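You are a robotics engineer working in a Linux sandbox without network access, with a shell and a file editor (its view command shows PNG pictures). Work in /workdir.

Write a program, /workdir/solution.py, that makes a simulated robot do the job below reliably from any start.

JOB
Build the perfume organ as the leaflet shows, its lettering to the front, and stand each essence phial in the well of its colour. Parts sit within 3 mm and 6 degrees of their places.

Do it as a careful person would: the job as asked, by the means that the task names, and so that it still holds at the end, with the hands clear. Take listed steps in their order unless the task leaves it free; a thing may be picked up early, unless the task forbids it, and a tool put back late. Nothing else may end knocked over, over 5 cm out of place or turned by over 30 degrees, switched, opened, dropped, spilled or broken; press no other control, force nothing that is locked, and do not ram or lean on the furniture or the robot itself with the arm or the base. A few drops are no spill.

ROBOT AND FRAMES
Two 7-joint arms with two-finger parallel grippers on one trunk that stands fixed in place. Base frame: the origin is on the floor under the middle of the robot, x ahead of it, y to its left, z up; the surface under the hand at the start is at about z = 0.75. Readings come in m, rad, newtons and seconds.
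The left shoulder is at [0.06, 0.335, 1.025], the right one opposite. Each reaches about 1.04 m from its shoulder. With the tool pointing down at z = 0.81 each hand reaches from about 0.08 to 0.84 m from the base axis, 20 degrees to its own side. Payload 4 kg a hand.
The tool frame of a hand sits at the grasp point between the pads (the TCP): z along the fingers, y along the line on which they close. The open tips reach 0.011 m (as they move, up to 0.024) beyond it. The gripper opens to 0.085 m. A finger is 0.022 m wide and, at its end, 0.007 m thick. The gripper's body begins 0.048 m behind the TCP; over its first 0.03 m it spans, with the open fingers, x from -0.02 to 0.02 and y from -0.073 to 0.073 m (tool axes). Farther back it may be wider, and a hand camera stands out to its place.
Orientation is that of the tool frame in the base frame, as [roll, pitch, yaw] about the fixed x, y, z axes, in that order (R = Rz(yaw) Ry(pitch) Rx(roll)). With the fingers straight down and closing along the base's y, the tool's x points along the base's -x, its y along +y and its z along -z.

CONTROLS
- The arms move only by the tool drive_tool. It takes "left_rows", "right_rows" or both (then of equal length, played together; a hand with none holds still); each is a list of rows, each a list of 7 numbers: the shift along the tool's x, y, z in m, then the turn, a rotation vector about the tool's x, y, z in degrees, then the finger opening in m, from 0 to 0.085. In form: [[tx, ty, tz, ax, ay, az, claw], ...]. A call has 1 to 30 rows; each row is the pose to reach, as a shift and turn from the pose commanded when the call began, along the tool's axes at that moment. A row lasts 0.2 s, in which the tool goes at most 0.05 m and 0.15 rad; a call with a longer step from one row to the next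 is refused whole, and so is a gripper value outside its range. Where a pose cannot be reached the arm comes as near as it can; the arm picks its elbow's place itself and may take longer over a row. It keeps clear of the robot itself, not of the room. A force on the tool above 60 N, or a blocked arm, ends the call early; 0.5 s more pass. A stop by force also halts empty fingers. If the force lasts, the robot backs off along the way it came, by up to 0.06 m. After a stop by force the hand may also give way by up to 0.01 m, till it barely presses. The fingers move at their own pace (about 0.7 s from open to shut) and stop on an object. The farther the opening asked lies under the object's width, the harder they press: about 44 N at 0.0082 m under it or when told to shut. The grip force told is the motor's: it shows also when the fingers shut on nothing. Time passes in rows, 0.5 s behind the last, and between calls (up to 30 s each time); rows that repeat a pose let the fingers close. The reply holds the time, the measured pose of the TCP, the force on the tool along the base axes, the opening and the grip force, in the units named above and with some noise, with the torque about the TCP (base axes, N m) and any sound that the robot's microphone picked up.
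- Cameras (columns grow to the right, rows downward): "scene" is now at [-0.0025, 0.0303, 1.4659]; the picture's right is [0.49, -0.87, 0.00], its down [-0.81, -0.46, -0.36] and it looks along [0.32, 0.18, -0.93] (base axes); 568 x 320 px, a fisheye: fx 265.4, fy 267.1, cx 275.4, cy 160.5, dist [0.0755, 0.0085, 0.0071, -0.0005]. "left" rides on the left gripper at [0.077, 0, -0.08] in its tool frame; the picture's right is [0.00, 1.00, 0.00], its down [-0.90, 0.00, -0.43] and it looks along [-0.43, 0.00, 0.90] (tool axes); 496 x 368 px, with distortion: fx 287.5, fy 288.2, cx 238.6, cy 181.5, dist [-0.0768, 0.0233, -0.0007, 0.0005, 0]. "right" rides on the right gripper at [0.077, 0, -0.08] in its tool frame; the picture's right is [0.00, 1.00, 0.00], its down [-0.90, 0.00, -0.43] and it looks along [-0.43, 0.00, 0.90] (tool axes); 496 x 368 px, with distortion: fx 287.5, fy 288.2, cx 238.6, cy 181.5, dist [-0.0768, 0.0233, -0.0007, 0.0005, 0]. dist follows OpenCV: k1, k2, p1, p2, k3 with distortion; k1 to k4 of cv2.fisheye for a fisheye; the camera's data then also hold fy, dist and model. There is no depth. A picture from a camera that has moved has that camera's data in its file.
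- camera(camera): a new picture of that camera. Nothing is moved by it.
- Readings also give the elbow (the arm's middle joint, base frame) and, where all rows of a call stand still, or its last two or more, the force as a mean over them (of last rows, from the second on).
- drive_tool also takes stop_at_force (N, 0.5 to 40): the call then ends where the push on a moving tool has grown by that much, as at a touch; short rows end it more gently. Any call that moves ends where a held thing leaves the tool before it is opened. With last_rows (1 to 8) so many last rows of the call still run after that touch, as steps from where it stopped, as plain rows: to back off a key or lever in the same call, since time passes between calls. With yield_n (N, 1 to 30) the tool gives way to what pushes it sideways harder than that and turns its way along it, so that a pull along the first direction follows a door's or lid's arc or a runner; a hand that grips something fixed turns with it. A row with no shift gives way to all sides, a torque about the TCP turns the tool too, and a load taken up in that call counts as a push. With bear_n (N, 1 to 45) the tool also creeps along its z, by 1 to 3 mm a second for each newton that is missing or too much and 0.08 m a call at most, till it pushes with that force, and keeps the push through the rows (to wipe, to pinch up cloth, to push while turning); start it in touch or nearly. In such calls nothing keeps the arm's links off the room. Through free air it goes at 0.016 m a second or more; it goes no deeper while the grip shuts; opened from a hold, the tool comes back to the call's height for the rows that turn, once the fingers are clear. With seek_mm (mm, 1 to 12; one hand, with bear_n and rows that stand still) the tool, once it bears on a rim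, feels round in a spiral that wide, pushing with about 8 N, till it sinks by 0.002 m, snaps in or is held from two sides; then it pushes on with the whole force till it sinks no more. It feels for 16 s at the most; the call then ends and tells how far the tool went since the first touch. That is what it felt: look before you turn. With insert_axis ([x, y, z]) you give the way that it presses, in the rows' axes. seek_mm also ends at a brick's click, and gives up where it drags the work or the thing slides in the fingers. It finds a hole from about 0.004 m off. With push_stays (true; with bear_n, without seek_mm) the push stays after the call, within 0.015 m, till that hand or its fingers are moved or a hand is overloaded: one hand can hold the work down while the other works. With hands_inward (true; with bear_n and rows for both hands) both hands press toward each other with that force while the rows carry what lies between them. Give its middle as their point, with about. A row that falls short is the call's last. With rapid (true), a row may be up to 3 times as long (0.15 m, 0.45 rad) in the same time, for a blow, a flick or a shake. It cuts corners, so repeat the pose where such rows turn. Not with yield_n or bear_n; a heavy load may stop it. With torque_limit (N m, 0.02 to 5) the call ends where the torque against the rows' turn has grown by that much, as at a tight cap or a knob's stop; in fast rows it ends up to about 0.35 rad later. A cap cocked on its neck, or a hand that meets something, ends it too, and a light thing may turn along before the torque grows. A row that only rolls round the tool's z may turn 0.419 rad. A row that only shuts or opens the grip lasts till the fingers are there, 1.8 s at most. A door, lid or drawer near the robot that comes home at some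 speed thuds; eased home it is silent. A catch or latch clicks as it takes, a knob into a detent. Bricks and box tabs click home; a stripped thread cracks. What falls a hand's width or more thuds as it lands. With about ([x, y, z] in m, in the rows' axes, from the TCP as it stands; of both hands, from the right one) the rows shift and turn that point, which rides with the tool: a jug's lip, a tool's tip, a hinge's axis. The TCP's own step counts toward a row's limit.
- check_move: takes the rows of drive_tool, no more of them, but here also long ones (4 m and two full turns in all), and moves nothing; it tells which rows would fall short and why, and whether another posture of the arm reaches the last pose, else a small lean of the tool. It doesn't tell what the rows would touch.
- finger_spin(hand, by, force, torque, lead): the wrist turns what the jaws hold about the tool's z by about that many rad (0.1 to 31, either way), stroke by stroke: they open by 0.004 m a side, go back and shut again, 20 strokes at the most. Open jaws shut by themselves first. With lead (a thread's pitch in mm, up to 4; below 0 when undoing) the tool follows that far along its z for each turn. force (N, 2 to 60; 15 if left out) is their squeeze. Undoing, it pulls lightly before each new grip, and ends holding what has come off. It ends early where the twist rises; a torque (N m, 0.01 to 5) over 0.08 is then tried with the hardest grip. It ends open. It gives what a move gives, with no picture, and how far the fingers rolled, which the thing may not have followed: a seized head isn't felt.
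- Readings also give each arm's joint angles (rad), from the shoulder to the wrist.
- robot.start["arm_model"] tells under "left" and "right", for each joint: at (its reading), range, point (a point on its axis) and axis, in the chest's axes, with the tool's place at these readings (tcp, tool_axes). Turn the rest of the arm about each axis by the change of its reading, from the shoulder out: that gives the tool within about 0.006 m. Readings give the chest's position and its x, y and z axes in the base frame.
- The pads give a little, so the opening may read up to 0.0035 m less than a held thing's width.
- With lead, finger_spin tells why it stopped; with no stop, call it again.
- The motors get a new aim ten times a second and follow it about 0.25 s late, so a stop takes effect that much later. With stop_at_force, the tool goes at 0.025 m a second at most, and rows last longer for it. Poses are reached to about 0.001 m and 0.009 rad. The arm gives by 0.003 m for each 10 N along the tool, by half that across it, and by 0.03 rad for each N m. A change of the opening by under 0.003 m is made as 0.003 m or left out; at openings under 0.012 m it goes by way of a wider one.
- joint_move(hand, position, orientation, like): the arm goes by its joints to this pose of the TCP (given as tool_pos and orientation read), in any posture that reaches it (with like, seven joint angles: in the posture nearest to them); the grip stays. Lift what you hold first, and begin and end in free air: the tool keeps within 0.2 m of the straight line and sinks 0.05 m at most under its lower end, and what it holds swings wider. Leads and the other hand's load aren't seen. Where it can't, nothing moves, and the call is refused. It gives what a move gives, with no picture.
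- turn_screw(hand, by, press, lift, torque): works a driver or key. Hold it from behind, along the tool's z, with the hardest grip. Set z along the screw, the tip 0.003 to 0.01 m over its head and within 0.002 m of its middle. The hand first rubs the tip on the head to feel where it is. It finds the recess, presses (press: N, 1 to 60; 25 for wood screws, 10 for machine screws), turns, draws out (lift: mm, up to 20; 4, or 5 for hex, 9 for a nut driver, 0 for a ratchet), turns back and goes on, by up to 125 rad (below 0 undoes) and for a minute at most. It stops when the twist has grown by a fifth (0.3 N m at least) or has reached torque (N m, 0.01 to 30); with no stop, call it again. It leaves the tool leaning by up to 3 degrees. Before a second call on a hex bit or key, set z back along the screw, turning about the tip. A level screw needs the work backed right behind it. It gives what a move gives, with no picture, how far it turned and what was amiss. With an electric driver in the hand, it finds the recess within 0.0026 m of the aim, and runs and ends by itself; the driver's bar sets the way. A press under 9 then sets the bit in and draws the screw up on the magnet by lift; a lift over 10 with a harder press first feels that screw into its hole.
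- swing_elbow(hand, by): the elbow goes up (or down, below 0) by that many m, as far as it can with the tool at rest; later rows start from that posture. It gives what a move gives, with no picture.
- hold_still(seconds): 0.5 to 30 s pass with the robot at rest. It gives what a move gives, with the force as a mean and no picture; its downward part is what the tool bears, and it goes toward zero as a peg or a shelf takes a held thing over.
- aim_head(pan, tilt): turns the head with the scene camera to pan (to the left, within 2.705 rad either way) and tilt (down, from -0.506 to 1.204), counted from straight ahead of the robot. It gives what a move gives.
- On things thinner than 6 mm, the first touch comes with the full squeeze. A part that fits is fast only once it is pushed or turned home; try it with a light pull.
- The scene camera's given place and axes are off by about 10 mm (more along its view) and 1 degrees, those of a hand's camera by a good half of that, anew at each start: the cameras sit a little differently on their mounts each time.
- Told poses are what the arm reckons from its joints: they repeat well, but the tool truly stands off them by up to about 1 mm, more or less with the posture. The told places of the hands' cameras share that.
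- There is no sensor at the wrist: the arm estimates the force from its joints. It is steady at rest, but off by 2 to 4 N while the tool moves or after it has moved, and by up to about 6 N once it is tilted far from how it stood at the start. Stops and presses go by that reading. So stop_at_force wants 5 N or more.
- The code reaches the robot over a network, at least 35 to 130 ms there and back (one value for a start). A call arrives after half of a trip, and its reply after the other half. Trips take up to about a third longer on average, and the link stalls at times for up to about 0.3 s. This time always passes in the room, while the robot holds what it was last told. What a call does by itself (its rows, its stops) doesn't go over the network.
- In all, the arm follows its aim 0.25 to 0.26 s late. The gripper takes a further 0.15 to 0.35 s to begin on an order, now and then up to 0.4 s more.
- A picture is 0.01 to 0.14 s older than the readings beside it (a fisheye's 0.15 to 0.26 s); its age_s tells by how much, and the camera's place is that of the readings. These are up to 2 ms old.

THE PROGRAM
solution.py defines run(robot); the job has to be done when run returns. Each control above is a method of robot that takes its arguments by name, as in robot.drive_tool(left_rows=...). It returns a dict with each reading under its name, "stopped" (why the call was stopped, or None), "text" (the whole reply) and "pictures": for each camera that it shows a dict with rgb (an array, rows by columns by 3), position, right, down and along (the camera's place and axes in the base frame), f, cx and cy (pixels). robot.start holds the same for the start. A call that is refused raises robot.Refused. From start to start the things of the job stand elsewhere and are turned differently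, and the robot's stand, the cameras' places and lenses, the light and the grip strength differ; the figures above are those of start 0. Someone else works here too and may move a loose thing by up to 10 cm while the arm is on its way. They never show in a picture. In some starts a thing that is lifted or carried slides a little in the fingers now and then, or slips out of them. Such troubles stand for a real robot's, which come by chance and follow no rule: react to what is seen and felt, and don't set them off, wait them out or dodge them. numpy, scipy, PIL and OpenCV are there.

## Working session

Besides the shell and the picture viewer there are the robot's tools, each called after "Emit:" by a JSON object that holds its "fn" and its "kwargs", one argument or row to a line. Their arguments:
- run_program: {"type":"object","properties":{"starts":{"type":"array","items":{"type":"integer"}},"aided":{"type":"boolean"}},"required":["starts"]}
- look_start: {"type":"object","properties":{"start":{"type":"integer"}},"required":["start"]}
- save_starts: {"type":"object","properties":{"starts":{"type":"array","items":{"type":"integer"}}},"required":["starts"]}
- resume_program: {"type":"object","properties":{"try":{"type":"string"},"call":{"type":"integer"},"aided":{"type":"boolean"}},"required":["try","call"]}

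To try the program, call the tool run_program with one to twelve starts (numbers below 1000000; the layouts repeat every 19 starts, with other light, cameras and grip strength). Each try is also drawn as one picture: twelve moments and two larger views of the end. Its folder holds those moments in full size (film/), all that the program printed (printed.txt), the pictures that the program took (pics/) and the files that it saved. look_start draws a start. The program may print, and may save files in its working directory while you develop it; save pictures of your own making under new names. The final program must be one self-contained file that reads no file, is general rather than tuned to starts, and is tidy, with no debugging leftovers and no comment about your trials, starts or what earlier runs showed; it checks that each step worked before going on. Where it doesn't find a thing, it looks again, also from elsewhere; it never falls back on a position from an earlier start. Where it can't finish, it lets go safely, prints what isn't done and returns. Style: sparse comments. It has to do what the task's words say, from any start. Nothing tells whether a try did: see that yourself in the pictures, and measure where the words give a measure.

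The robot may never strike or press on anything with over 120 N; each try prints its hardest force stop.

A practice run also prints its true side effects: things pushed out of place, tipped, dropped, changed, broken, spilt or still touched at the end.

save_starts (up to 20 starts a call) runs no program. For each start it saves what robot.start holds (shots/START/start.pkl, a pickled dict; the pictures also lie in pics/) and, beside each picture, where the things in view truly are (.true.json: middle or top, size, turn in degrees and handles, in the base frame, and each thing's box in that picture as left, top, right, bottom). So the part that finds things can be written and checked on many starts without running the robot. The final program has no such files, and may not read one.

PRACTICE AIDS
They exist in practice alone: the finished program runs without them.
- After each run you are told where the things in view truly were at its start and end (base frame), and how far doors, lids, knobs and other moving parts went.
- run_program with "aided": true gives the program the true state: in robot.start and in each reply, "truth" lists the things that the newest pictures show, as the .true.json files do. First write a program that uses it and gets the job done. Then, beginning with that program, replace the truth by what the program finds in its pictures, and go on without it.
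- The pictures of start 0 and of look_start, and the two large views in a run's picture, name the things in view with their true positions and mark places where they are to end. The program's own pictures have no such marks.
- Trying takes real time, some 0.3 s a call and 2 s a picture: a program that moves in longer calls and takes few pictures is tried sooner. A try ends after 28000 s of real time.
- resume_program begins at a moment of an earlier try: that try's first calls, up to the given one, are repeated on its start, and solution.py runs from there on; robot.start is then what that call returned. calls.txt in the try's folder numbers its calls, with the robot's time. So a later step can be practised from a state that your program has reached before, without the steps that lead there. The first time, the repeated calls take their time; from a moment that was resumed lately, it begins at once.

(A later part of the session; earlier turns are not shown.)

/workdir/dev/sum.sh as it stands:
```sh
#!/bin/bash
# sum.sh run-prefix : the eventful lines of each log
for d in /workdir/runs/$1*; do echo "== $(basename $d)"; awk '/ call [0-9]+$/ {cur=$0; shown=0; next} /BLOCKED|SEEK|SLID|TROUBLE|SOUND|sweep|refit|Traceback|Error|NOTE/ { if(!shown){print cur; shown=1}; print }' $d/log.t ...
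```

```bash
cd /workdir; dev/sum.sh 015 | head -110
```

```text
== 015_start19
right cheek right 2.0 call 82
   refit | 0.92 0.43 133 [ 0.1  0.1 -0.1 -0.4 -0.8 -0. ] | 0.96 0.60 134 [ 0.2  1.7 -0.3 21.2 -2.6 -0.7]
yellow phial left 2.6 call 184
TROUBLE 196 ('no way for the yellow phial',) [ 419.3   50.6 1120.2] None
yellow phial right 2.9 call 201
TROUBLE 209 ('the yellow phial is not where it was',) [ 422.9 -209.9  826.3] None
white phial left 2.1 call 257
   refit | 0.74 0.58 106 [ 0.7  0.3 -0.5 -0.6 -1.  -0.2] | 0.90 0.81 94 [  2.4  -0.1   0.   -9.4 -41.8   2.9]
   refit | 0.73 0.70 120 [ 0.1  0.1 -0.7 -0.4 -1.2 -0.2] | 0.79 0.63 114 [  2.3  -0.    0.   -2.9 -56.5   0. ]
   refit | 0.70 0.66 124 [ 0.2 -0.1 -0.1 -1.1 -0.8 -0.3] | 0.65 0.52 120 [  2.7  -0.4   0.6  -8.3 -63.4  -0. ]
   refit | 0.73 0.66 86 [ 0.1  0.  -0.1  0.2 -1.2  0. ] | 0.73 0.66 84 [ 0.1  0.  -0.1  0.5 -2.  -0. ]
   refit | 0.74 0.69 86 [ 0.   0.   0.   0.2 -0.3  0. ] | 0.75 0.69 85 [ 0.   0.  -0.1  0.5  0.3 -0. ]
black phial right 1.8 call 406
   refit | 0.74 0.69 86 [ 0.1  0.  -0.8 -0.1 -1.1  0.1] | 0.74 0.66 84 [ 1.3 -0.1 -3.3 -5.9 -4.9 -0. ]
grey phial left 1.9 call 445
   refit | 0.75 0.64 106 [ 0.7  0.3 -1.   0.1 -1.5 -0. ] | 0.91 0.84 74 [   6.7    0.2   -0.6   -1.  -128.9   -0. ]
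== 015_start20
left cheek right 1.8 call 65
 BLOCKED [ 0.2  0.1  8.  -6.2 -0.6  2.1] [0.6 1.4 1.9] stopped in row 8 (
 SEEK [ 0.5  0.3  0.8 -2.2  7.4  8.8] [ 4.6 -2.4  7.9] fell short
right cheek right 2.1 call 85
   refit | 0.80 0.44 135 [ 0.1  0.5 -1.1 -0.5 -1.3  1.3] | 0.88 0.63 134 [  0.3  -1.3  -0.7 -43.   -5.    0.5]
 BLOCKED [ -0.1  -0.5   7.4 -10.4   4.5  -5.5] [ 0.3  0.9 -0.1] stopped in row 11 
 SEEK [ 0.7 -0.3  0.5  0.6  2.5  6.1] [ 2.6 -1.1  5. ] fell short
green tier left 1.5 call 105
TROUBLE 106 ('the right arm stopped: fell short',) [ 419.7  559.7 1120. ] None
green tier left 1.6 call 106
 SLID 43 1.00 1.00 142 [ 0.2  0.  10.   0.1  2.7 -2. ]
pink tier left 3.7 call 126
 SLID 49 1.00 1.00 139 [ 0.   0.   5.5  0.   0.  -1.5]
crest left 1.5 call 166
   refit | 0.72 0.48 252 [ 0.6 -0.1 -0.3 -1.8  0.4  1.1] | 0.79 0.79 287 [ 0.6  0.1  2.9 33.9 24.1  1.2]
   refit | 0.68 0.56 213 [ 0.2 -0.   1.2 -2.5 -0.2  1. ] | 0.78 0.77 207 [ 0.4 -0.2  5.1 -9.9  7.3  1.6]
   refit | 0.66 0.54 171 [ 0.1 -0.3 -0.8 -0.5  0.1 -5.6] | 0.69 0.67 183 [ 0.  -0.3 -2.8 -2.  27.3 -5.2]
   refit | 0.72 0.50 90 [-1.2 -0.   0.6  0.2  3.3 -0.2] | 0.76 0.51 90 [-1.2 -0.1  2.1  0.5 -0.5 -0.1]
   refit | 0.73 0.50 90 [ 0.  -0.   0.4  0.3  1.  -0. ] | 0.75 0.09 89 [-13.1   0.   -5.3   1.6 106.2   0.5]
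 BLOCKED [ -0.2   0.2   3.2   0.3 -11.5  -1.9] [ 0.4 -1.4 -0.8] stopped in row 18 
   refit | 0.74 0.35 89 [ 1.2  0.1 -0.3  0.3 -2.1 -0.1] | 0.74 0.37 90 [ 1.2  0.1 -1.2  0.6  5.2 -0.1]
   refit | 0.74 0.39 89 [ 0.  -0.  -0.1  0.1 -0.2 -0. ] | 0.74 0.46 92 [ 0.  -0.  -0.9  0.5  7.1 -0.1]
   refit | 0.65 0.62 240 [ 0.6 -0.  -0.2  4.3  0.6  3.9] | 0.90 0.70 275 [  0.4  -0.3  -0.  -28.7  39.5   3.4]
white phial right 1.6 call 233
   refit | 0.68 0.68 124 [ 0.2 -0.3 -0.2  0.6 -0.9  0.1] | 0.66 0.57 118 [  2.6   0.    0.9   7.2 -68.7  -0. ]
   refit | 0.68 0.64 85 [ 0.  -0.   0.2 -0.2 -0.4  0. ] | 0.69 0.67 85 [-0.  -0.1  0.2 -0.7  1.1  0.1]
   refit | 0.72 0.69 85 [-0.  -0.1  0.1 -0.5 -0.3 -0. ] | 0.71 0.69 85 [-0.  -0.1 -0.  -1.   0.  -0. ]
   refit | 0.72 0.47 82 [-0.7 -0.4 -0.4  0.  -0.3 -0. ] | 0.90 0.83 74 [  1.9   0.3  -0.2  14.1 -52.6  -3.9]
black phial right 1.4 call 366
   refit | 0.73 0.72 106 [ 0.3  0.  -0.  -0.3 -0.4 -0. ] | 0.84 0.75 74 [   4.9    0.1    3.9    1.2 -123.3    0. ]
strip pot right 1.9 call 423
   refit | 0.71 0.61 40 [ 1.1 -0.  -0.3  0.2 -0.1 -0. ] | 0.81 0.80 40 [  2.    0.1  -4.6   1.9 100.2  -0.1]
 BLOCKED [ 0.8 -0.5  6.3  1.4  5.4 -2.5] [-0.1  1.1  1.8] stopped in row 10 
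 SEEK [ 1.1  0.4 -0.5 -1.8 -0.6 -1.5] [-0.2  1.2  1.9] stopped in row 3 (right hand): it sank and bears again, or i
   refit | 0.75 0.66 20 [ 0.3  0.5  0.1  0.1  0.  -0. ] | 0.90 0.65 20 [ -4.6  -0.1   2.8 -17.  135.3   1.2]
== 015_start21
left cheek right 2.3 call 63
   refit | 0.81 0.44 133 [ 0.1  0.2 -0.5 -0.3 -0.2 -2.5] | 0.85 0.84 135 [  0.1  -0.5  -0.6 -12.2  -0.4  -2.9]
green tier left 1.3 call 101
   refit | 0.00 0.00 190 [ 0.3 -0.4 -0.   0.   0.  -0.6] | 0.01 0.00 177 [-1.   0.2  5.4 -0.4 44.3  6.9]
TROUBLE 108 ('the green tier is not where it was',) [373.9 343.  806.1] None
   refit | 0.57 0.56 782 [-0.1  0.2  0.   0.5 -1.1 -0.6] | 0.69 0.67 780 [-0.2  0.5  0.6 56.8 -4.2 -1.8]
pink tier left 1.2 call 137
 SLID 55 1.00 1.00 141 [ 0.1  0.1  5.8  0.  -2.5 -1.6]
TROUBLE 151 ('the pink tier slipped out of the fingers',) [401.   53.9 873.6] stopped in row 6 (left hand): the held thing left the tool; the commande
   refit | 0.64 0.59 539 [ 0.3 -0.5 -1.5  2.9  0.6  2.1] | 0.63 0.58 537 [ 0.3 -0.3 -1.5  4.6  1.   2.8]
 sweep for ['pink tier']
   refit | 0.66 0.64 908 [ 0.7 -0.6  0.2 -0.  -1.4 -3.8] | 0.66 0.65 908 [ 0.8 -0.7  0.2 -0.9 -2.1 -3.3]
   refit | 0.66 0.59 826 [ 0.1  0.3  0.5 -3.7 -1.3  0.1] | 0.65 0.60 834 [ 0.2 -0.1  0.7 -7.5 -2.5 -0.6]
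 sweep for ['pink tier']
   refit | 0.70 0.62 650 [-0.1 -0.6  0.1 -1.2 -2.2 -2.7] | 0.70 0.63 652 [-0.1 -0.7  0.1 -2.3 -4.  -4.9]
   refit | 0.63 0.59 775 [ 0.3 -0.5  0.4  1.8 -1.3  4.8] | 0.63 0.59 781 [ 0.3 -0.4  0.4  3.2 -2.5  3.4]
   refit | 0.60 0.58 542 [-0.7  1.7  1.2  4.2  1.5 -1.3] | 0.60 0.58 538 [-0.7  2.4  1.   9.6  2.3 -0.6]
 sweep for ['pink tier']
   refit | 0.67 0.64 904 [0.3 0.4 0.1 2.  0.2 3.2] | 0.67 0.64 908 [0.3 0.6 0.1 3.6 0.5 3.7]
   refit | 0.63 0.58 824 [ 0.4 -1.  -0.6 -1.1  0.1 -2.1] | 0.63 0.59 828 [ 0.3 -1.1 -0.6 -1.6  0.2 -2.7]
 sweep for ['pink tier']
   refit | 0.70 0.64 654 [-0.2 -0.5 -0.1 -1.7 -0.6 -4.3] | 0.71 0.66 654 [-0.1 -0.6 -0.  -3.2 -1.4 -4.4]
   refit | 0.59 0.54 804 [ 0.2 -0.2 -0.2  0.6 -0.9  3.1] | 0.61 0.55 795 [ 0.5 -0.5  0.  -2.8 -1.7  5.2]
   refit | 0.60 0.57 539 [-0.7  1.1  1.1  2.2 -0.8 -2.6] | 0.60 0.56 539 [-0.7  1.2  1.1  3.  -0.8 -3. ]
 sweep for ['pink tier']
   refit | 0.68 0.64 916 [0.1 0.5 0.1 2.7 1.2 5.5] | 0.69 0.64 918 [0.  0.6 0.  3.5 2.5 6.8]
   refit | 0.65 0.58 821 [ 0.6 -0.8 -1.4 -1.4 -0.3 -0.7] | 0.65 0.58 831 [ 0.5 -0.8 -1.5 -2.3 -0.1 -0.9]
 sweep for ['pink tier']
   refit | 0.71 0.64 652 [-0.2 -0.5  0.  -2.3 -2.  -5.5] | 0.71 0.65 652 [-0.2 -0.7  0.1 -3.9 -3.5 -7.3]
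   refit | 0.62 0.57 803 [ 0.3 -0.5  0.  -1.8  0.1  1.8] | 0.62 0.57 819 [ 0.3 -0.8  0.1 -4.   0.5  2.6]
   refit | 0.59 0.57 543 [-1.   1.4  1.   3.1  2.2 -2.3] | 0.59 0.59 544 [-1.1  1.8  1.   6.8  3.2 -1.8]
 sweep for ['pink tier']
   refit | 0.65 0.60 910 [ 0.1  0.5 -0.2  2.2 -0.7 -1.4] | 0.66 0.62 901 [ 0.2  0.5 -0.2  2.7 -1.3 -1.2]
   refit | 0.62 0.57 824 [ 0.4 -0.8 -1.1 -2.1 -0.5 -0.6] | 0.62 0.56 829 [ 0.6 -0.9 -1.2 -3.3 -2.  -0.5]
 sweep for ['pink tier']
   refit | 0.70 0.64 653 [ 0.1 -0.4 -0.3 -0.4 -0.6  1.3] | 0.70 0.65 653 [ 0.1 -0.4 -0.3 -0.4 -1.   0.8]
   refit | 0.60 0.58 791 [ 0.3 -0.7  0.1  0.7 -1.6  4.2] | 0.60 0.58 797 [ 0.3 -0.5 -0.   3.7 -2.8  3.1]
== 015_start24
left cheek right 4.1 call 67
   refit | 0.73 0.66 152 [-0.   0.1 -0.4 -0.1 -1.2  5.2] | 0.74 0.31 162 [ -0.8  -3.8   3.4 -95.1   7.5   3.3]
right cheek right 2.0 call 88
   refit | 0.68 0.62 90 [-0.2 -0.2  0.1 -2.4  0.2 -1. ] | 0.72 0.66 89 [-0.3 -0.4  0.  -6.6  1.4 -3. ]
yellow phial left 3.7 call 185
TROUBLE 197 ('no way for the yellow phial',) [ 480.2   50.2 1119.9] None
yellow phial left 3.8 call 202
   refit | 0.70 0.68 35 [-0.1  0.   0.3 -0.   1.1 -0. ] | 0.97 0.89 32 [  1.6  -0.    2.9   0.  -41.6  -0. ]
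 SLID 72 0.97 0.89 32 [  2.5  -0.   -2.2  -0.  -41.6  -0. ]
green phial left 3.1 call 222
TROUBLE 234 ('no way for the green phial',) [ 461.8   49.8 1120.3] None
white phial left 2.2 call 262
   refit | 0.73 0.70 124 [ 0.2 -0.3 -0.1 -0.3 -1.4 -0.1] | 0.61 0.56 120 [  2.9  -0.3   0.9   0.5 -72.1   0. ]
   refit | 0.72 0.67 87 [-0.1 -0.1  0.2 -0.3 -1.3 -0. ] | 0.72 0.67 87 [-0.1 -0.2  0.6 -0.6 -6.4 -0. ]
   refit | 0.71 0.64 88 [ 0.2  0.1 -0.4 -0.1 -1.5 -0. ] | 0.71 0.64 88 [ 0.3  0.1 -0.5 -0.3 -1.6  0. ]
   refit | 0.69 0.52 84 [-0.7 -0.6 -0.4  0.2 -0.3 -0. ] | 0.80 0.74 77 [  2.    0.6  -0.8  29.4 -51.9  -4. ]
orange phial right 2.5 call 284
TROUBLE 297 ('no way for the orange phial',) [ 480.1  -98.3 1120.3] None
```

```bash
cd /workdir; ls; wc -l src/*.py; cat dev/mk.sh dev/sum.sh; cat src/a_geom.py src/b_shapes.py
```

```text
data
dev
pics
runs
shots
solution.py
src
start0
v
   92 src/a_geom.py
  295 src/b_shapes.py
  206 src/c_vision.py
  114 src/d_search.py
  165 src/e_scene.py
   90 src/f_joints.py
  124 src/g_arm.py
   80 src/h_grips.py
  129 src/i_moves.py
  171 src/j_job.py
 1466 total
#!/bin/bash
# usage: mk.sh [extra files]  -> solution.py
cd /workdir; cat src/*.py "$@" > solution.py; python3 -c "import ast;ast.parse(open('solution.py').read())"
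#!/bin/bash
# sum.sh run-prefix : the eventful lines of each log
for d in /workdir/runs/$1*; do echo "== $(basename $d)"; awk '/ call [0-9]+$/ {cur=$0; shown=0; next} /BLOCKED|SEEK|SLID|TROUBLE|SOUND|sweep|refit|Traceback|Error|NOTE/ { if(!shown){print cur; shown=1}; print }' $d/log.txt | cut -c1-${2:-150}; done
"""Builds the perfume organ of the leaflet and stands each phial in the well of its colour."""
import collections
import functools
import itertools

import cv2
import numpy as np
from scipy.optimize import linear_sum_assignment
from scipy.spatial.transform import Rotation

MM = 0.001
X, Y, Z = np.eye(3)


# ---------------------------------------------------------------- poses

def pose(p=(0, 0, 0), R=np.eye(3)):
    T = np.eye(4)
    T[:3, :3], T[:3, 3] = R, p
    return T


def turn(axis, degrees):
    return Rotation.from_rotvec(np.multiply(axis, np.radians(degrees))).as_matrix()


def rotvec(R):
    return Rotation.from_matrix(R[:3, :3]).as_rotvec()


def inverse(T):
    return pose(-T[:3, :3].T @ T[:3, 3], T[:3, :3].T)


def apply(T, points):
    return np.asarray(points) @ T[:3, :3].T + T[:3, 3]


def shifted(T, by):
    return pose(T[:3, 3] + by, T[:3, :3])


def nudged(T, delta):
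    """T after a small shift and turn along its own axes."""
    return T @ pose(delta[:3], Rotation.from_rotvec(delta[3:]).as_matrix())


def offset(A, B):
    """The nudge that takes pose A to pose B."""
    D = inverse(A) @ B
    return np.r_[D[:3, 3], rotvec(D)]


def moved(T, delta):
    """T after a small shift and turn along the base axes."""
    return pose(T[:3, 3] + delta[:3], Rotation.from_rotvec(delta[3:]).as_matrix() @ T[:3, :3])


def change(A, B):
    """The move that takes pose A to pose B."""
    return np.r_[B[:3, 3] - A[:3, 3], rotvec(B[:3, :3] @ A[:3, :3].T)]


def adjoint(T):
    """Turns a nudge of pose T into the same nudge told in the frame that T is given in."""
    R = T[:3, :3]
    return np.block([[R, np.cross(T[:3, 3], R.T).T], [0 * R, R]])


def yaw_of(T):
    return np.degrees(np.arctan2(T[1, 0], T[0, 0]))


def lean_of(T):
    return np.degrees(np.arccos(np.clip(T[2, 2], -1, 1)))


def level(T):
    return pose(T[:3, 3], turn(Z, yaw_of(T)))


def wrap(degrees):
    return (degrees + 180) % 360 - 180


def unit(v):
    return v / np.maximum(np.linalg.norm(v, axis=-1, keepdims=True), 1e-12)


def norm(v):
    return np.linalg.norm(v, axis=-1)


# ---------------------------------------------------------------- the kit's parts (given in mm)

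FAR = 0.04


class Shape:
    """Solids (for occlusion and clearance), sharp edges and round walls (for fitting)."""

    def __init__(self, period, least):
        self.period = period    # after how many degrees round its upright it looks the same
        self.least = least      # the support from which a fit counts
        self.rests = [np.eye(4)]
        self.solids, self.drums, self.bands, self.marks = [], [], [], []
        self.edges, self.core, self.tint = np.zeros((0, 9)), np.zeros((0, 3)), None

    def box(self, x0, x1, y0, y1, z0, z1):
        self.solids.append((np.array([x0, y0, z0]) * MM, np.array([x1, y1, z1]) * MM, False))

    def drum(self, r, z0, z1):
        self.solids.append((np.array([-r, -r, z0]) * MM, np.array([r, r, z1]) * MM, True))
        self.drums.append((r * MM, z0 * MM, z1 * MM))

    def band(self, r, z, above=0):
        """A line round a wall, made out from close by; above is 1 where it is brighter above, -1 where darker."""
        self.bands.append((r * MM, z * MM, above))

    def paint(self, points, tint):
        """Points at which every line of sight meets about this colour."""
        self.core, self.tint = np.array(points) * MM, tint

    def mark(self, points, facing=Z, within=180):
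        """Points whose colour, seen from about this side, tells which part it is and which way round."""
        self.marks.append((np.array(points) * MM, facing, np.cos(np.radians(within))))

    def lies(self, R):
        self.rests.append(pose(-Z * (self.skin @ R[2]).min(), R))

    def add_edge(self, points, tangents, brighter):
        rows = np.hstack(np.broadcast_arrays(points * MM, unit(tangents), np.asarray(brighter, float)))
        self.edges = np.vstack([self.edges, rows])

    def line(self, a, b, brighter=(0, 0, 0), step=4):
        a, b = np.array(a, float), np.array(b, float)
        length = norm(b - a)
        along = np.linspace(2, length - 2, max(4, int(length / step)))
        self.add_edge(a + np.outer(along / length, b - a), b - a, brighter)

    def outline(self, x0, x1, y0, y1, z, inside=0, step=4):
        """A level rectangle; inside is 1 where it is brighter than its surroundings, -1 where darker."""
        self.line((x0, y0, z), (x1, y0, z), inside * Y, step)
        self.line((x0, y1, z), (x1, y1, z), -inside * Y, step)
        self.line((x0, y0, z), (x0, y1, z), inside * X, step)
        self.line((x1, y0, z), (x1, y1, z), -inside * X, step)

    def circle(self, x, y, z, r, inside=0, count=32):
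        out = ring(1, count)
        self.add_edge([x, y, z] + r * out, np.cross(Z, out), -inside * out)

    def skin(self):
        """Points over the surfaces of the solids."""
        parts = []
        for lo, hi, is_round in self.solids:
            axes = [np.linspace(a, b, min(int((b - a) / 0.005) + 2, 40)) for a, b in zip(lo, hi)]
            if is_round:
                parts += [ring(hi[0], 16, z) for z in axes[2]] + [ring(hi[0] / 2, 6, hi[2])]
            else:
                for k in range(3):
                    face = [axis[[0, -1]] if i == k else axis for i, axis in enumerate(axes)]
                    parts.append(np.stack(np.meshgrid(*face), -1).reshape(-1, 3))
        return np.vstack(parts)

    def inner(self):
        """Points well inside the solids."""
        grids = [np.meshgrid(*[np.linspace(a, b, 2 * int((b - a) / 0.012) + 3)[1:-1] for a, b in zip(lo, hi)])
                 for lo, hi, _ in self.solids]
        return np.vstack([np.stack(grid, -1).reshape(-1, 3) for grid in grids])

    def ball(self):
        middle = (self.corners.min(0) + self.corners.max(0)) / 2
        return middle, norm(self.corners - middle).max()

    def corners(self):
        return np.array([c for lo, hi, _ in self.solids for c in itertools.product(*zip(lo, hi))])

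    def distance(self, points):
        """How near the points come to the solids (below zero: inside), up to a finger's length."""
        lo, hi = self.corners.min(0) - FAR, self.corners.max(0) + FAR
        points = points[((points > lo) & (points < hi)).all(1)]
        least = FAR
        for lo, hi, is_round in self.solids if len(points) else ():
            out = np.maximum(lo - points, points - hi)
            if is_round:
                out = np.c_[norm(points[:, :2]) - hi[0], out[:, 2]]
            least = min(least, (norm(np.maximum(out, 0)) + np.minimum(out.max(1), 0)).min())
        return least

    def contour(self, eye):
        """Edge samples, with the outlines of the round walls as seen from eye."""
        rows, out = [self.edges], ring(1, 36) @ turn(Z, np.degrees(np.arctan2(eye[1], eye[0])) + 5).T
        for r, z, above in self.bands if norm(eye) < 0.24 else ():
            front = out[(unit(eye - r * out - z * Z) * out).sum(1) > 0.25]
            rows.append(np.c_[r * front + z * Z, np.cross(Z, front), 0 * front + above * Z])
        for r, z0, z1 in self.drums:
            near = out @ eye > r
            rims = r * out + np.outer(np.where(near, z0, z1), Z)
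            rows.append(np.c_[rims, np.cross(Z, out), 0 * out])
            if norm(eye[:2]) > 1.5 * r:
                spread = np.arccos(r / norm(eye[:2]))
                for a in np.arctan2(eye[1], eye[0]) + np.array([-spread, spread]):
                    rows.append([[r * np.cos(a), r * np.sin(a), z, 0, 0, 1, 0, 0, 0]
                                 for z in np.linspace(z0 + 1.5 * MM, z1 - 1.5 * MM, 6)])
        return np.vstack(rows)


def ring(r, count, z=0.0):
    a = np.arange(count) * 2 * np.pi / count
    return np.c_[r * np.cos(a), r * np.sin(a), np.full(count, z)]


# Colours as (log red/green, log blue/green, log brightness); a tint also has its tolerances.
BASE_RGB = np.array([118, 88, 72])
DARK_WOOD = (0.27, -0.19, 4.2), (0.1, 0.12, 0.35)
PLATE, CREST_BACK = (-0.04, -0.15, 4.2), (0.22, -0.12, 4.35)
AMBER = (0.33, -0.72, 4.55), (0.13, 0.25, 0.4)
COLOURS = {'yellow': (0.17, -1.1, 4.98), 'green': (-0.53, -0.6, 4.69), 'white': (0.03, -0.02, 5.45),
           'orange': (0.65, -0.62, 4.92), 'red': (0.97, -0.07, 4.61), 'purple': (0.42, 0.67, 4.72),
           'pink': (0.5, 0.2, 5.24), 'blue': (-0.26, 0.61, 4.74), 'brown': (0.33, -0.23, 4.48),
           'black': (0.03, 0.01, 4.36), 'teal': (-0.86, 0.01, 4.73), 'grey': (0.0, 0.03, 5.04),
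           'green tier': (-0.25, -0.19, 4.81), 'pink tier': (0.2, 0.03, 5.35), 'cream tier': (0.04, -0.1, 5.45)}
ROWS = {'green tier': ('brown', 'black', 'teal', 'grey'), 'pink tier': ('red', 'purple', 'pink', 'blue'),
        'cream tier': ('yellow', 'green', 'white', 'orange')}       # from the lowest step up, left to right

SPAN = 112                      # half the distance between the cheeks
BOARD, CHANNEL_TOP, CHANNEL_Y, RING_Y, RING_TOP = 14, 23, 21, -86, 22
STEPS = [(-81, -33, 20), (-33, 15, 52), (15, 63, 84), (63, 81, 160)]     # front, back, height
PIN = 12
WELLS, WELL_FLOOR, TIER_TOP = (-75, -25, 25, 75), 4.3, 16.6
CREST_BAR, CREST_TOP = 9, 46
PHIAL_TOP, POT_TOP, STRIPS_TOP = 58, 30, 65


def base_shape():
    s = Shape(360, 0.7)
    s.box(-135, 135, -110, 110, 0, BOARD)
    for x in (-SPAN, SPAN):
        for side in (-1, 1):
            s.box(x + side * 7.5 - 2, x + side * 7.5 + 2, CHANNEL_Y - 85.5, CHANNEL_Y + 85.5, BOARD, CHANNEL_TOP)
        s.outline(x - 9.5, x + 9.5, CHANNEL_Y - 85.5, CHANNEL_Y + 85.5, CHANNEL_TOP, 1, 6)
        s.outline(x - 5.5, x + 5.5, CHANNEL_Y - 81.5, CHANNEL_Y + 81.5, CHANNEL_TOP, -1, 6)
    s.box(-15.5, 15.5, RING_Y - 15.5, RING_Y + 15.5, BOARD, RING_TOP)
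    s.circle(0, RING_Y, RING_TOP, 15.5, 1)
    s.circle(0, RING_Y, RING_TOP, 12.5, -1)
    return s


def cheek_shape():
    s = Shape(360, 0.52)
    below = 9
    for front, back, top in STEPS:
        s.box(-5, 5, front, back, 0, top)
        s.box(-2.5, 2.5, (front + back) / 2 - 2.5, (front + back) / 2 + 2.5, top, top + PIN)
        for x in (-5, 5):
            s.line((x, front, top), (x, back, top), step=3)
            s.line((x, front, below), (x, front, top))
        s.line((-5, front, top), (5, front, top))
        s.line((-5, front, below), (5, front, below))
        below = top
    s.line((-5, 81, below), (5, 81, below))
    for x in (-5, 5):
        s.line((x, 81, 9), (x, 81, below), step=8)
    s.paint([(0, y, z) for z in (15, 45, 75, 114, 150) for front, back, top in STEPS if z < top
             for y in range(front + 6, back, 10)], DARK_WOOD)
    s.mark(s.core / MM)
    for side in (-90, 90):
        s.lies(turn(Y, side))
    return s


def tier_shape():
    s = Shape(180, 0.65)
    s.box(-122, 122, -22, 22, 0, TIER_TOP)
    s.outline(-122, 122, -22, 22, TIER_TOP, 0, 6)
    s.mark([(x, y, TIER_TOP - 1) for x in (-98, -50, 0, 50, 98) for y in (-12, 0, 12)])
    for x in WELLS:
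        s.circle(x, 0, TIER_TOP, 13)
        s.mark(ring(3, 8, 9) + x * X, Z, 32)
    for x in (-SPAN, SPAN):
        s.circle(x, 0, TIER_TOP, 3.3, -1, 12)
    return s


def crest_shape():
    s = Shape(180, 0.55)
    s.box(-122, 122, -9, 9, 0, CREST_BAR)
    s.box(-90, 90, -6, 6, CREST_BAR, CREST_TOP)
    s.outline(-122, 122, -9, 9, CREST_BAR)
    s.outline(-90, 90, -6, 6, CREST_TOP - 0.2)
    for x in (-SPAN, SPAN):
        s.circle(x, 0, CREST_BAR, 3.3, -1, 16)
    for side in (-1, 1):
        s.line((-122, 9 * side, 0), (122, 9 * side, 0), step=8)
        for end in (-1, 1):
            s.line((122 * end, 9 * side, 0), (122 * end, 9 * side, CREST_BAR))
            s.line((90 * end, 6 * side, CREST_BAR), (90 * end, 6 * side, CREST_TOP))
        s.mark([(x, 6 * side, z) for x in range(-72, 73, 12) for z in (21, 26, 31)], side * Y, 76)
    s.paint([(x, 0, 9) for x in (-104, -96, 96, 104)] + [(x, 0, 45) for x in range(-80, 81, 16)], DARK_WOOD)
    s.lies(turn(X, 96))
    return s


def phial_shape():
    s = Shape(0, 0.52)
    s.drum(10, 42, PHIAL_TOP - 1)
    s.drum(12.5, 0.8, 36)
    for z, above in ((7.4, 0), (20.2, 1), (30.1, -1), (33.9, 0)):
        s.band(12.5, z, above)
    s.mark(ring(2.5, 8, PHIAL_TOP - 4))
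    s.lies(turn(X, 90))
    return s


def pot_shape():
    s = Shape(0, 0.6)
    s.drum(12, 0, POT_TOP)
    s.box(-7, 7, -7, 7, POT_TOP, STRIPS_TOP)
    s.paint(np.vstack([ring(8, 8, 9), ring(8, 8, 18)]), AMBER)
    s.mark(s.core / MM)
    s.lies(turn(X, 90))
    return s


def leaflet_shape():
    s = Shape(360, 0.55)
    s.box(-225, 225, 0, 305, -6, 0)
    s.outline(-210, 210, 0, 300, 0, 0, 12)
    for y in (95, 184, 270):
        s.line((-200, y, 0), (200, y, 0), step=12)
    s.outline(109, 193, 13, 81, 0, -1, 3)
    s.paint([(x, y, 0) for x in range(115, 190, 8) for y in (18, 24, 77)], DARK_WOOD)
    s.mark(s.core / MM)
    s.rests = [pose(R=turn(X, 60))]
    return s


def tip_reach(width):
    """How far the finger tips stand beyond the TCP at this opening."""
    return 0.024 - 0.057 + np.sqrt(0.057 ** 2 - (width / 2 - 0.0055) ** 2)


def hand_shape(width):
    return opened_hand(int(np.clip(round(width / MM), 0, 85)))


@functools.lru_cache(maxsize=None)
def opened_hand(width):
    s = Shape(360, 0)
    a, tip = width / 2, tip_reach(width * MM) / MM
    knuckle = 64 + 0.26 * a
    for side in (-1, 1):
        for x, y0, y1, z0, z1 in [(11, a, a + 7, tip - 8, tip), (11, a, a + 13, tip - 40, tip - 7),
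                                  (15, a, a + 34, tip - 55, tip - 40),
                                  (19, 0.5 * a, (a + 40 + knuckle) / 2, tip - 70, tip - 55),
                                  (19, 0.3 * a, knuckle, -96, tip - 70)]:
            s.box(-x, x, *sorted((side * y0, side * y1)), z0, z1)
        s.line((9, side * a, tip), (-9, side * a, tip), -side * Y, 1)
        s.line((-11, side * a, tip - 3), (-11, side * a, tip - 24), -side * Y, 1)
    s.box(-20, 20, -42, 42, -100, -48)
    s.box(-40, 40, -40, 40, -260, -98)
    s.box(-50, 50, -50, 50, -350, -260)
    s.box(-56, -30, -18, 18, -122, -80)
    s.box(38, 100, -18, 18, -125, -78)
    s.box(38, 82, -48, 48, -168, -135)
    return s


class Thing:
    def __init__(self, shape, T=None, name=''):
        self.shape, self.T, self.name = shape, T, name

    @property
    def middle(self):
        return apply(self.T, self.shape.ball[0])

    def distance(self, points):
        return self.shape.distance(apply(inverse(self.T), points))

    def clashes(self, others):
        inner = apply(self.T, self.shape.inner)
        return any(other.distance(inner) < 0 for other in others)
```

```bash
cd /workdir; cat src/c_vision.py src/d_search.py
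```

```text
# ---------------------------------------------------------------- pictures and model fitting

MOUNT = pose([0.077, 0, -0.08], turn(Y, -25.48) @ turn(Z, 90))      # a hand camera in its tool's frame


def camera_pose(picture):
    u, _, vt = np.linalg.svd(np.column_stack([picture['right'], picture['down'], picture['along']]))
    return pose(picture['position'], u @ vt)


def hue(rgb):
    r, g, b = np.moveaxis(np.log(np.asarray(rgb) + 8), -1, 0)
    return np.stack([r - g, b - g, (r + g + b) / 3], -1)


def likeness(rgb, tint):
    return np.exp(-0.5 * (((hue(rgb) - tint[0]) / tint[1]) ** 2).sum(-1))


class Eye:
    """What is known about one hand camera: its true mount and its colour gains."""

    def __init__(self):
        self.fix = np.eye(4)
        self.gain = np.ones(3)


class View:
    def __init__(self, picture, eye, width):
        self.eye, self.told = eye, camera_pose(picture)
        self.tool = self.told @ inverse(MOUNT)
        self.rgb = cv2.GaussianBlur(picture['rgb'].astype(np.float32), (0, 0), 0.6)
        self.focal = np.array([picture['f'], picture['fy']])
        self.centre = np.array([picture['cx'], picture['cy']])
        self.dist = picture['dist']
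        self.hand = Thing(hand_shape(width), self.tool)
        self.tints = {}

    @property
    def T(self):
        return self.told @ self.eye.fix

    def project(self, points):
        q = apply(inverse(self.T), points)
        depth = np.maximum(q[..., 2], 1e-6)
        x, y = np.clip(q[..., 0] / depth, -2, 2), np.clip(q[..., 1] / depth, -2, 2)
        k1, k2, p1, p2, k3 = self.dist
        r = x * x + y * y
        bent = np.stack([x * k + 2 * p1 * x * y + p2 * (r + 2 * x * x),
                         y * k + p1 * (r + 2 * y * y) + 2 * p2 * x * y], -1)
        return bent * self.focal + self.centre

    def inside(self, uv, margin=3):
        height, width = self.rgb.shape[:2]
        return ((uv >= margin) & (uv <= [width - 1 - margin, height - 1 - margin])).all(-1)

    def sample(self, uv, image=None):
        uv = np.float32(uv)
        grid = uv.reshape(len(uv), -1, 2)
        out = cv2.remap(self.rgb if image is None else image, grid, None, cv2.INTER_LINEAR,
                        borderMode=cv2.BORDER_REPLICATE)
        return out.reshape(*uv.shape[:-1], -1)

    def free(self):
        """1 where the picture is not taken up by the hand."""
        height, width = self.rgb.shape[:2]
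        rays = (np.mgrid[2:width:4, 2:height:4].T.reshape(-1, 2) - self.centre) / self.focal
        rays *= 1 - self.dist[0] * (rays ** 2).sum(1, keepdims=True)
        covered = hidden(self.hand, apply(self.T, 0.3 * np.c_[rays, np.ones(len(rays))]), self.T[:3, 3], 3 * MM)
        return cv2.resize(np.float32(~covered).reshape(height // 4, -1), (width, height))

    def likeness(self, tint):
        if tint not in self.tints:
            self.tints[tint] = np.float32(likeness(self.rgb * self.eye.gain, tint))
        return self.tints[tint]

    def colour(self, points, others=()):
        """The median colour at those of the points that it sees, or None."""
        points = points[self.sees(points, others)]
        return np.median(self.sample(self.project(points)), 0) * self.eye.gain if len(points) > 2 else None

    def sees(self, points, others=(), own=None):
        ok = self.inside(self.project(points))
        if not ok.any():
            return ok
        eye, inside = self.T[:3, 3], points[ok]
        middle = inside.mean(0)
        way, girth = unit(eye - middle), norm(inside - middle).max()
        covered = hidden(own, inside, eye, -0.3 * MM) if own else np.zeros(len(inside), bool)
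        for thing in others if own and own.shape is self.hand.shape else [self.hand, *others]:
            if norm(np.cross(thing.middle - eye, way)) < girth + thing.shape.ball[1]:
                covered |= hidden(thing, inside, eye, 1.5 * MM)
        ok[ok] = ~covered
        return ok


def hidden(thing, points, eye, grow):
    """Which lines of sight from the points to the eye pass through the thing."""
    back = inverse(thing.T)
    start = apply(back, points)
    way = apply(back, eye) - start
    way[abs(way) < 1e-9] = 1e-9
    hit = np.zeros(len(start), bool)
    for lo, hi, is_round in thing.shape.solids:
        a, b = (lo - grow - start) / way, (hi + grow - start) / way
        enter = np.maximum(np.minimum(a, b).max(1), 0)
        leave = np.minimum(np.maximum(a, b).min(1), 0.85)
        through = enter < leave
        if is_round:
            t = np.clip(-(start * way)[:, :2].sum(1) / (way ** 2)[:, :2].sum(1), enter, leave)
            through &= norm((start + t[:, None] * way)[:, :2]) < hi[0] + grow
        hit |= through
    return hit


class Matches:
    """The picture's edge nearest to each visible edge sample of a thing, within reach pixels."""

    def __init__(self, view, thing, others, reach):
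        self.view = view
        rows = thing.shape.contour(apply(inverse(thing.T), view.T[:3, 3]))
        world = apply(thing.T, rows[:, :3])
        R = thing.T[:3, :3]
        uv = view.project(world)
        tangent = view.project(world + MM * rows[:, 3:6] @ R.T) - uv
        keep = view.sees(world, others, thing) & (norm(tangent) > 0.25 * view.focal[0] * MM / norm(world - view.T[:3, 3]))
        rows, world, uv, tangent = rows[keep], world[keep], uv[keep], unit(tangent[keep])
        self.index = np.flatnonzero(keep)
        self.points, self.normal = rows[:, :3], tangent[:, ::-1] * [1, -1]
        self.found, self.weight = uv, np.zeros(len(uv))
        if not len(uv):
            return
        steps = np.arange(-reach - 1, reach + 1.01, 0.5)
        across = uv[:, None] + steps[:, None] * self.normal[:, None]
        profile = sum(view.sample(across + k * tangent[:, None]) for k in (-1, 0, 1)) / 3
        slope = profile[:, 2:] - profile[:, :-2]
        strength = norm(slope) / np.sqrt(profile.mean((1, 2))[:, None] / 120 + 0.15)
        sign = np.sign(((view.project(world + MM * rows[:, 6:] @ R.T) - uv) * self.normal).sum(1))
        sign[norm(rows[:, 6:]) == 0] = 0
        left, mid, right = strength[:, :-2], strength[:, 1:-1], strength[:, 2:]
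        peak = (mid >= left) & (mid > right) & (sign[:, None] * slope[:, 1:-1, 1] >= 0)
        best = np.argmax(peak * np.sqrt(mid) * np.exp(-0.5 * (steps[2:-2] / reach) ** 2), 1)
        at = np.arange(len(uv)), best
        shift = 0.25 * (right[at] - left[at]) / np.maximum(2 * mid[at] - left[at] - right[at], 1e-6)
        self.found = uv + (steps[2:-2][best] + shift * peak[at])[:, None] * self.normal
        self.weight = peak[at] * np.clip((mid[at] - 3) / 9, 0, 1)

    def linearise(self, T):
        """Pixel errors at pose T, the samples' places, and how the errors grow as those move."""
        world = apply(T, self.points)
        uv = self.view.project(world)
        slope = np.stack([((self.view.project(world + 1e-5 * e) - uv) * self.normal).sum(1) for e in (X, Y, Z)], 1)
        return ((uv - self.found) * self.normal).sum(1), world, slope / 1e-5


# support: the share of the visible edge samples that the pictures confirm; weakest: that for its worst axis
Fit = collections.namedtuple('Fit', 'T support weakest count information')
WIDE = (8, 5, 3, 2, 2)


def jacobian(T, world, slope):
    local = slope @ T[:3, :3]
    return np.hstack([local, np.cross(apply(inverse(T), world), local)])


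def fit(shape, start, views, others, spread, frame=None, reaches=(5, 3, 2, 2)):
    """Moves a shape onto its edges; spread says how freely, along and about the axes of frame or the base's."""
    thing = Thing(shape, start)
    A = adjoint(inverse(pose(start[:3, 3]) if frame is None else frame) @ start)
    stiffness = A.T @ np.diag(1 / np.square(spread)) @ A
    views = [view for view in views if view.inside(view.project(apply(start, shape.inner))).any()]
    for reach in reaches:
        matches = [m for m in (Matches(view, thing, others, reach) for view in views) if len(m.points)]
        for scale in (0.5 * reach, 0.3 * reach, 0.2 * reach):
            H, g = stiffness.copy(), stiffness @ offset(start, thing.T)
            for m in matches:
                error, world, slope = m.linearise(thing.T)
                J, w = jacobian(thing.T, world, slope), m.weight / (1 + (error / scale) ** 2)
                H += J.T @ (J * w[:, None])
                g += J.T @ (w * error)
            thing.T = nudged(thing.T, -np.linalg.solve(H, g))
    good, count, firm, whole = 0, 0, np.zeros(2), np.full(2, 1e-9)
    for m in matches:
        error, _, slope = m.linearise(thing.T)
        confirmed, bearing = m.weight * (abs(error) < 0.9), (unit(slope) @ thing.T[:3, :2]) ** 4
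        good, count = good + confirmed.sum(), count + len(error)
        firm, whole = firm + confirmed @ bearing, whole + bearing.sum(0)
    return Fit(thing.T, good / max(count, 1), (firm / whole).min(), count, H)


def merit(found):
    return (found.support - 0.4) * found.count


def refit(shape, T, views, others, firm, loose, guesses, frame=None):
    """The fit close to T, unless one of the other guesses leads to a plainly better one."""
    kept = fit(shape, T, views, others, firm, frame, WIDE)
    if kept.support > 0.75 and kept.weakest > 0.45:
        return kept
    other = max((fit(shape, guess, views, others, loose, frame, WIDE) for guess in guesses), key=merit)
    dbg('   refit', *['| %.2f %.2f %d %s' % (f.support, f.weakest, f.count, offset(T, f.T) * 1000) for f in (kept, other)])  # DBG
    gain = max(other.support - kept.support, (other.weakest - kept.weakest) / 2.5)
    return other if other.support > max(0.65, kept.support) and gain > 0.2 else kept


# ---------------------------------------------------------------- searching the table

CELL = 0.0025
LOOSE = (0.01, 0.01, 0.006, 0.05, 0.05, 0.05)
TABLE = (0.12, 0.92, -0.54, 0.70)       # the region searched: x from, x to, y from, y to


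def level_plane(views, z, xs, ys):
    """For each view: where the cells of the level plane z lie in it, and how freely it sees them."""
    grid = np.stack(np.broadcast_arrays(xs[:, None], ys, z), -1)
    coarse = cv2.resize(grid, (len(ys) // 2, len(xs) // 2), interpolation=cv2.INTER_AREA)
    for view in views:
        uv = cv2.resize(np.float32(view.project(coarse)), (len(ys), len(xs)))
        inside = view.inside(uv, 4)
        if inside.any():
            yield view, uv, inside * view.sample(uv, view.free)[..., 0]


def edge_map(views, z, xs, ys):
    """Edge strength and direction (as a doubled angle) on the level plane z, over all views."""
    total, seen = np.zeros((len(xs), len(ys), 2), np.float32), np.full((len(xs), len(ys)), 0.1, np.float32)
    for view, uv, free in level_plane(views, z, xs, ys):
        flat = cv2.GaussianBlur(view.sample(cv2.resize(uv, None, fx=2, fy=2)), (0, 0), 0.7)
        gx, gy = (cv2.Sobel(flat, -1, a, 1 - a, scale=1 / 8) for a in (0, 1))
        xx, yy, xy, light = (cv2.transform(a, np.ones((1, 3))) for a in (gx * gx, gy * gy, gx * gy, flat))
        edges = cv2.merge([a / (xx + yy + 20 + 0.25 * light) for a in (xx - yy, 2 * xy)])
        total += cv2.resize(edges, (len(ys), len(xs)), interpolation=cv2.INTER_AREA) * free[..., None]
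        seen += free
    return cv2.split(total / np.maximum(seen, min(len(views), 3))[..., None])


def tint_map(views, z, xs, ys, tint):
    total, seen = np.zeros((len(xs), len(ys)), np.float32), np.full((len(xs), len(ys)), 0.1, np.float32)
    for view, uv, free in level_plane(views, z, xs, ys):
        total += view.sample(uv, view.likeness(tint))[..., 0] * free
        seen += free
    return total / seen


def scan(shape, rest, views, region, yaws):
    """The likely poses, best first, of a shape that rests like pose rest, shifted and turned on the table."""
    above = rest[:3, 3] + [1e-3, 0, 10]
    rows = shape.contour(apply(inverse(rest), above))
    points, tangents = apply(rest, rows[:, :3]), rows[:, 3:6] @ rest[:3, :3].T
    keep = np.flatnonzero((abs(tangents[:, 2]) < 0.3) & ~hidden(Thing(shape, rest), points, above, -0.3 * MM))
    keep = keep[np.linspace(0, len(keep) - 1, min(len(keep), 90)).astype(int)]
    points, tangents, core = points[keep], tangents[keep], apply(rest, shape.core)
    pad = int(norm(np.vstack([points, core])[:, :2]).max() / CELL) + 2
    nx, ny = (2 * int((b - a) / CELL / 2) for a, b in (region[:2], region[2:]))
    xs, ys = (start + CELL * np.arange(-pad, n + pad) for start, n in ((region[0], nx), (region[2], ny)))

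    def layers(points, make, *more):
        levels = np.round(points[:, 2] / 0.005)
        maps = {k: make(views, points[levels == k, 2].mean(), xs, ys, *more) for k in set(levels)}
        return [maps[k] for k in levels]

    def gather(points, maps, weights):
        total = np.zeros((nx, ny), np.float32)
        for (i, j, _), part, weight in zip(np.round(points / CELL).astype(int) + pad, maps, weights):
            cv2.scaleAdd(part[i:i + nx, j:j + ny], weight / len(points), total, total)
        return total

    (along, askew), tints = zip(*layers(points, edge_map)), layers(core, tint_map, shape.tint)
    best, best_yaw = np.zeros((nx, ny), np.float32), np.zeros((nx, ny))
    for yaw in yaws:
        R = turn(Z, yaw).T
        doubled = 2 * (np.arctan2(tangents[:, 1], tangents[:, 0]) + np.radians(yaw + 90))
        score = gather(points @ R, along, np.cos(doubled)) + gather(points @ R, askew, np.sin(doubled))
        if len(core):
            score *= np.clip(gather(core @ R, tints, np.ones(len(core))) / 0.45, 0.2, 1) ** 2
        best_yaw[score > best] = yaw
        best = np.maximum(best, score)
    peaks = np.argwhere((best == cv2.dilate(best, np.ones((5, 5)))) & (best > 0.03))
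    return [pose([xs[i + pad], ys[j + pad], 0], turn(Z, best_yaw[i, j])) @ rest
            for i, j in sorted(peaks, key=lambda at: -best[tuple(at)])[:100]]


def colours(thing, views, others):
    """The hue at each of the thing's marks, or NaN where no picture shows it."""
    found = []
    for points, facing, least in thing.shape.marks:
        points, facing = apply(thing.T, points), thing.T[:3, :3] @ facing
        seen = [view.colour(points, others) for view in views if unit(view.T[:3, 3] - points.mean(0)) @ facing >= least]
        seen = [colour for colour in seen if colour is not None]
        found.append(np.median(hue(seen), 0) if seen else [np.nan] * 3)
    return np.reshape(found, (-1, 3))


def calibrate(eye, base, views):
    """Solves for the camera's true mount and the base's pose, from views of the base and the finger tips."""
    wobble = np.diag(np.square([0.2 * MM] * 3 + [0.0007] * 3))
    for _ in range(4):
        H = np.diag(1 / np.square([0.008] * 3 + [0.02] * 3 + [0.1, 0.1, 0.1, 0.002, 0.002, 1]))
        g = H @ np.r_[offset(np.eye(4), eye.fix), offset(level(base.T), base.T)]
        for view, seen in views.items():
            found = fit(base.shape, view.T @ seen, [view], [], LOOSE, reaches=(3, 2))
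            views[view] = inverse(view.T) @ found.T
            if found.support < 0.75 or found.count < 80:
                continue
            # How the base seems to move as the mount does, in the base's axes.
            A = adjoint(inverse(views[view]))
            W = np.linalg.inv(np.linalg.inv(found.information) + A @ wobble @ A.T)
            J = np.hstack([A, -np.eye(6)])
            H += J.T @ W @ J
            g += J.T @ W @ offset(base.T, found.T)
            tips = fit(view.hand.shape, view.tool, [view], [], [0.005] * 3 + [1e-5] * 3, reaches=(8, 4, 2))
            if tips.support > 0.8:
                J = np.hstack([adjoint(inverse(view.tool) @ view.T)[:3], np.zeros((3, 6))]) / (0.5 * MM)
                H += J.T @ J
                g += J.T @ offset(view.tool, tips.T)[:3] / (0.5 * MM)
        step = -np.linalg.solve(H, g)
        eye.fix, base.T = nudged(eye.fix, step[:6]), nudged(base.T, step[6:])
```

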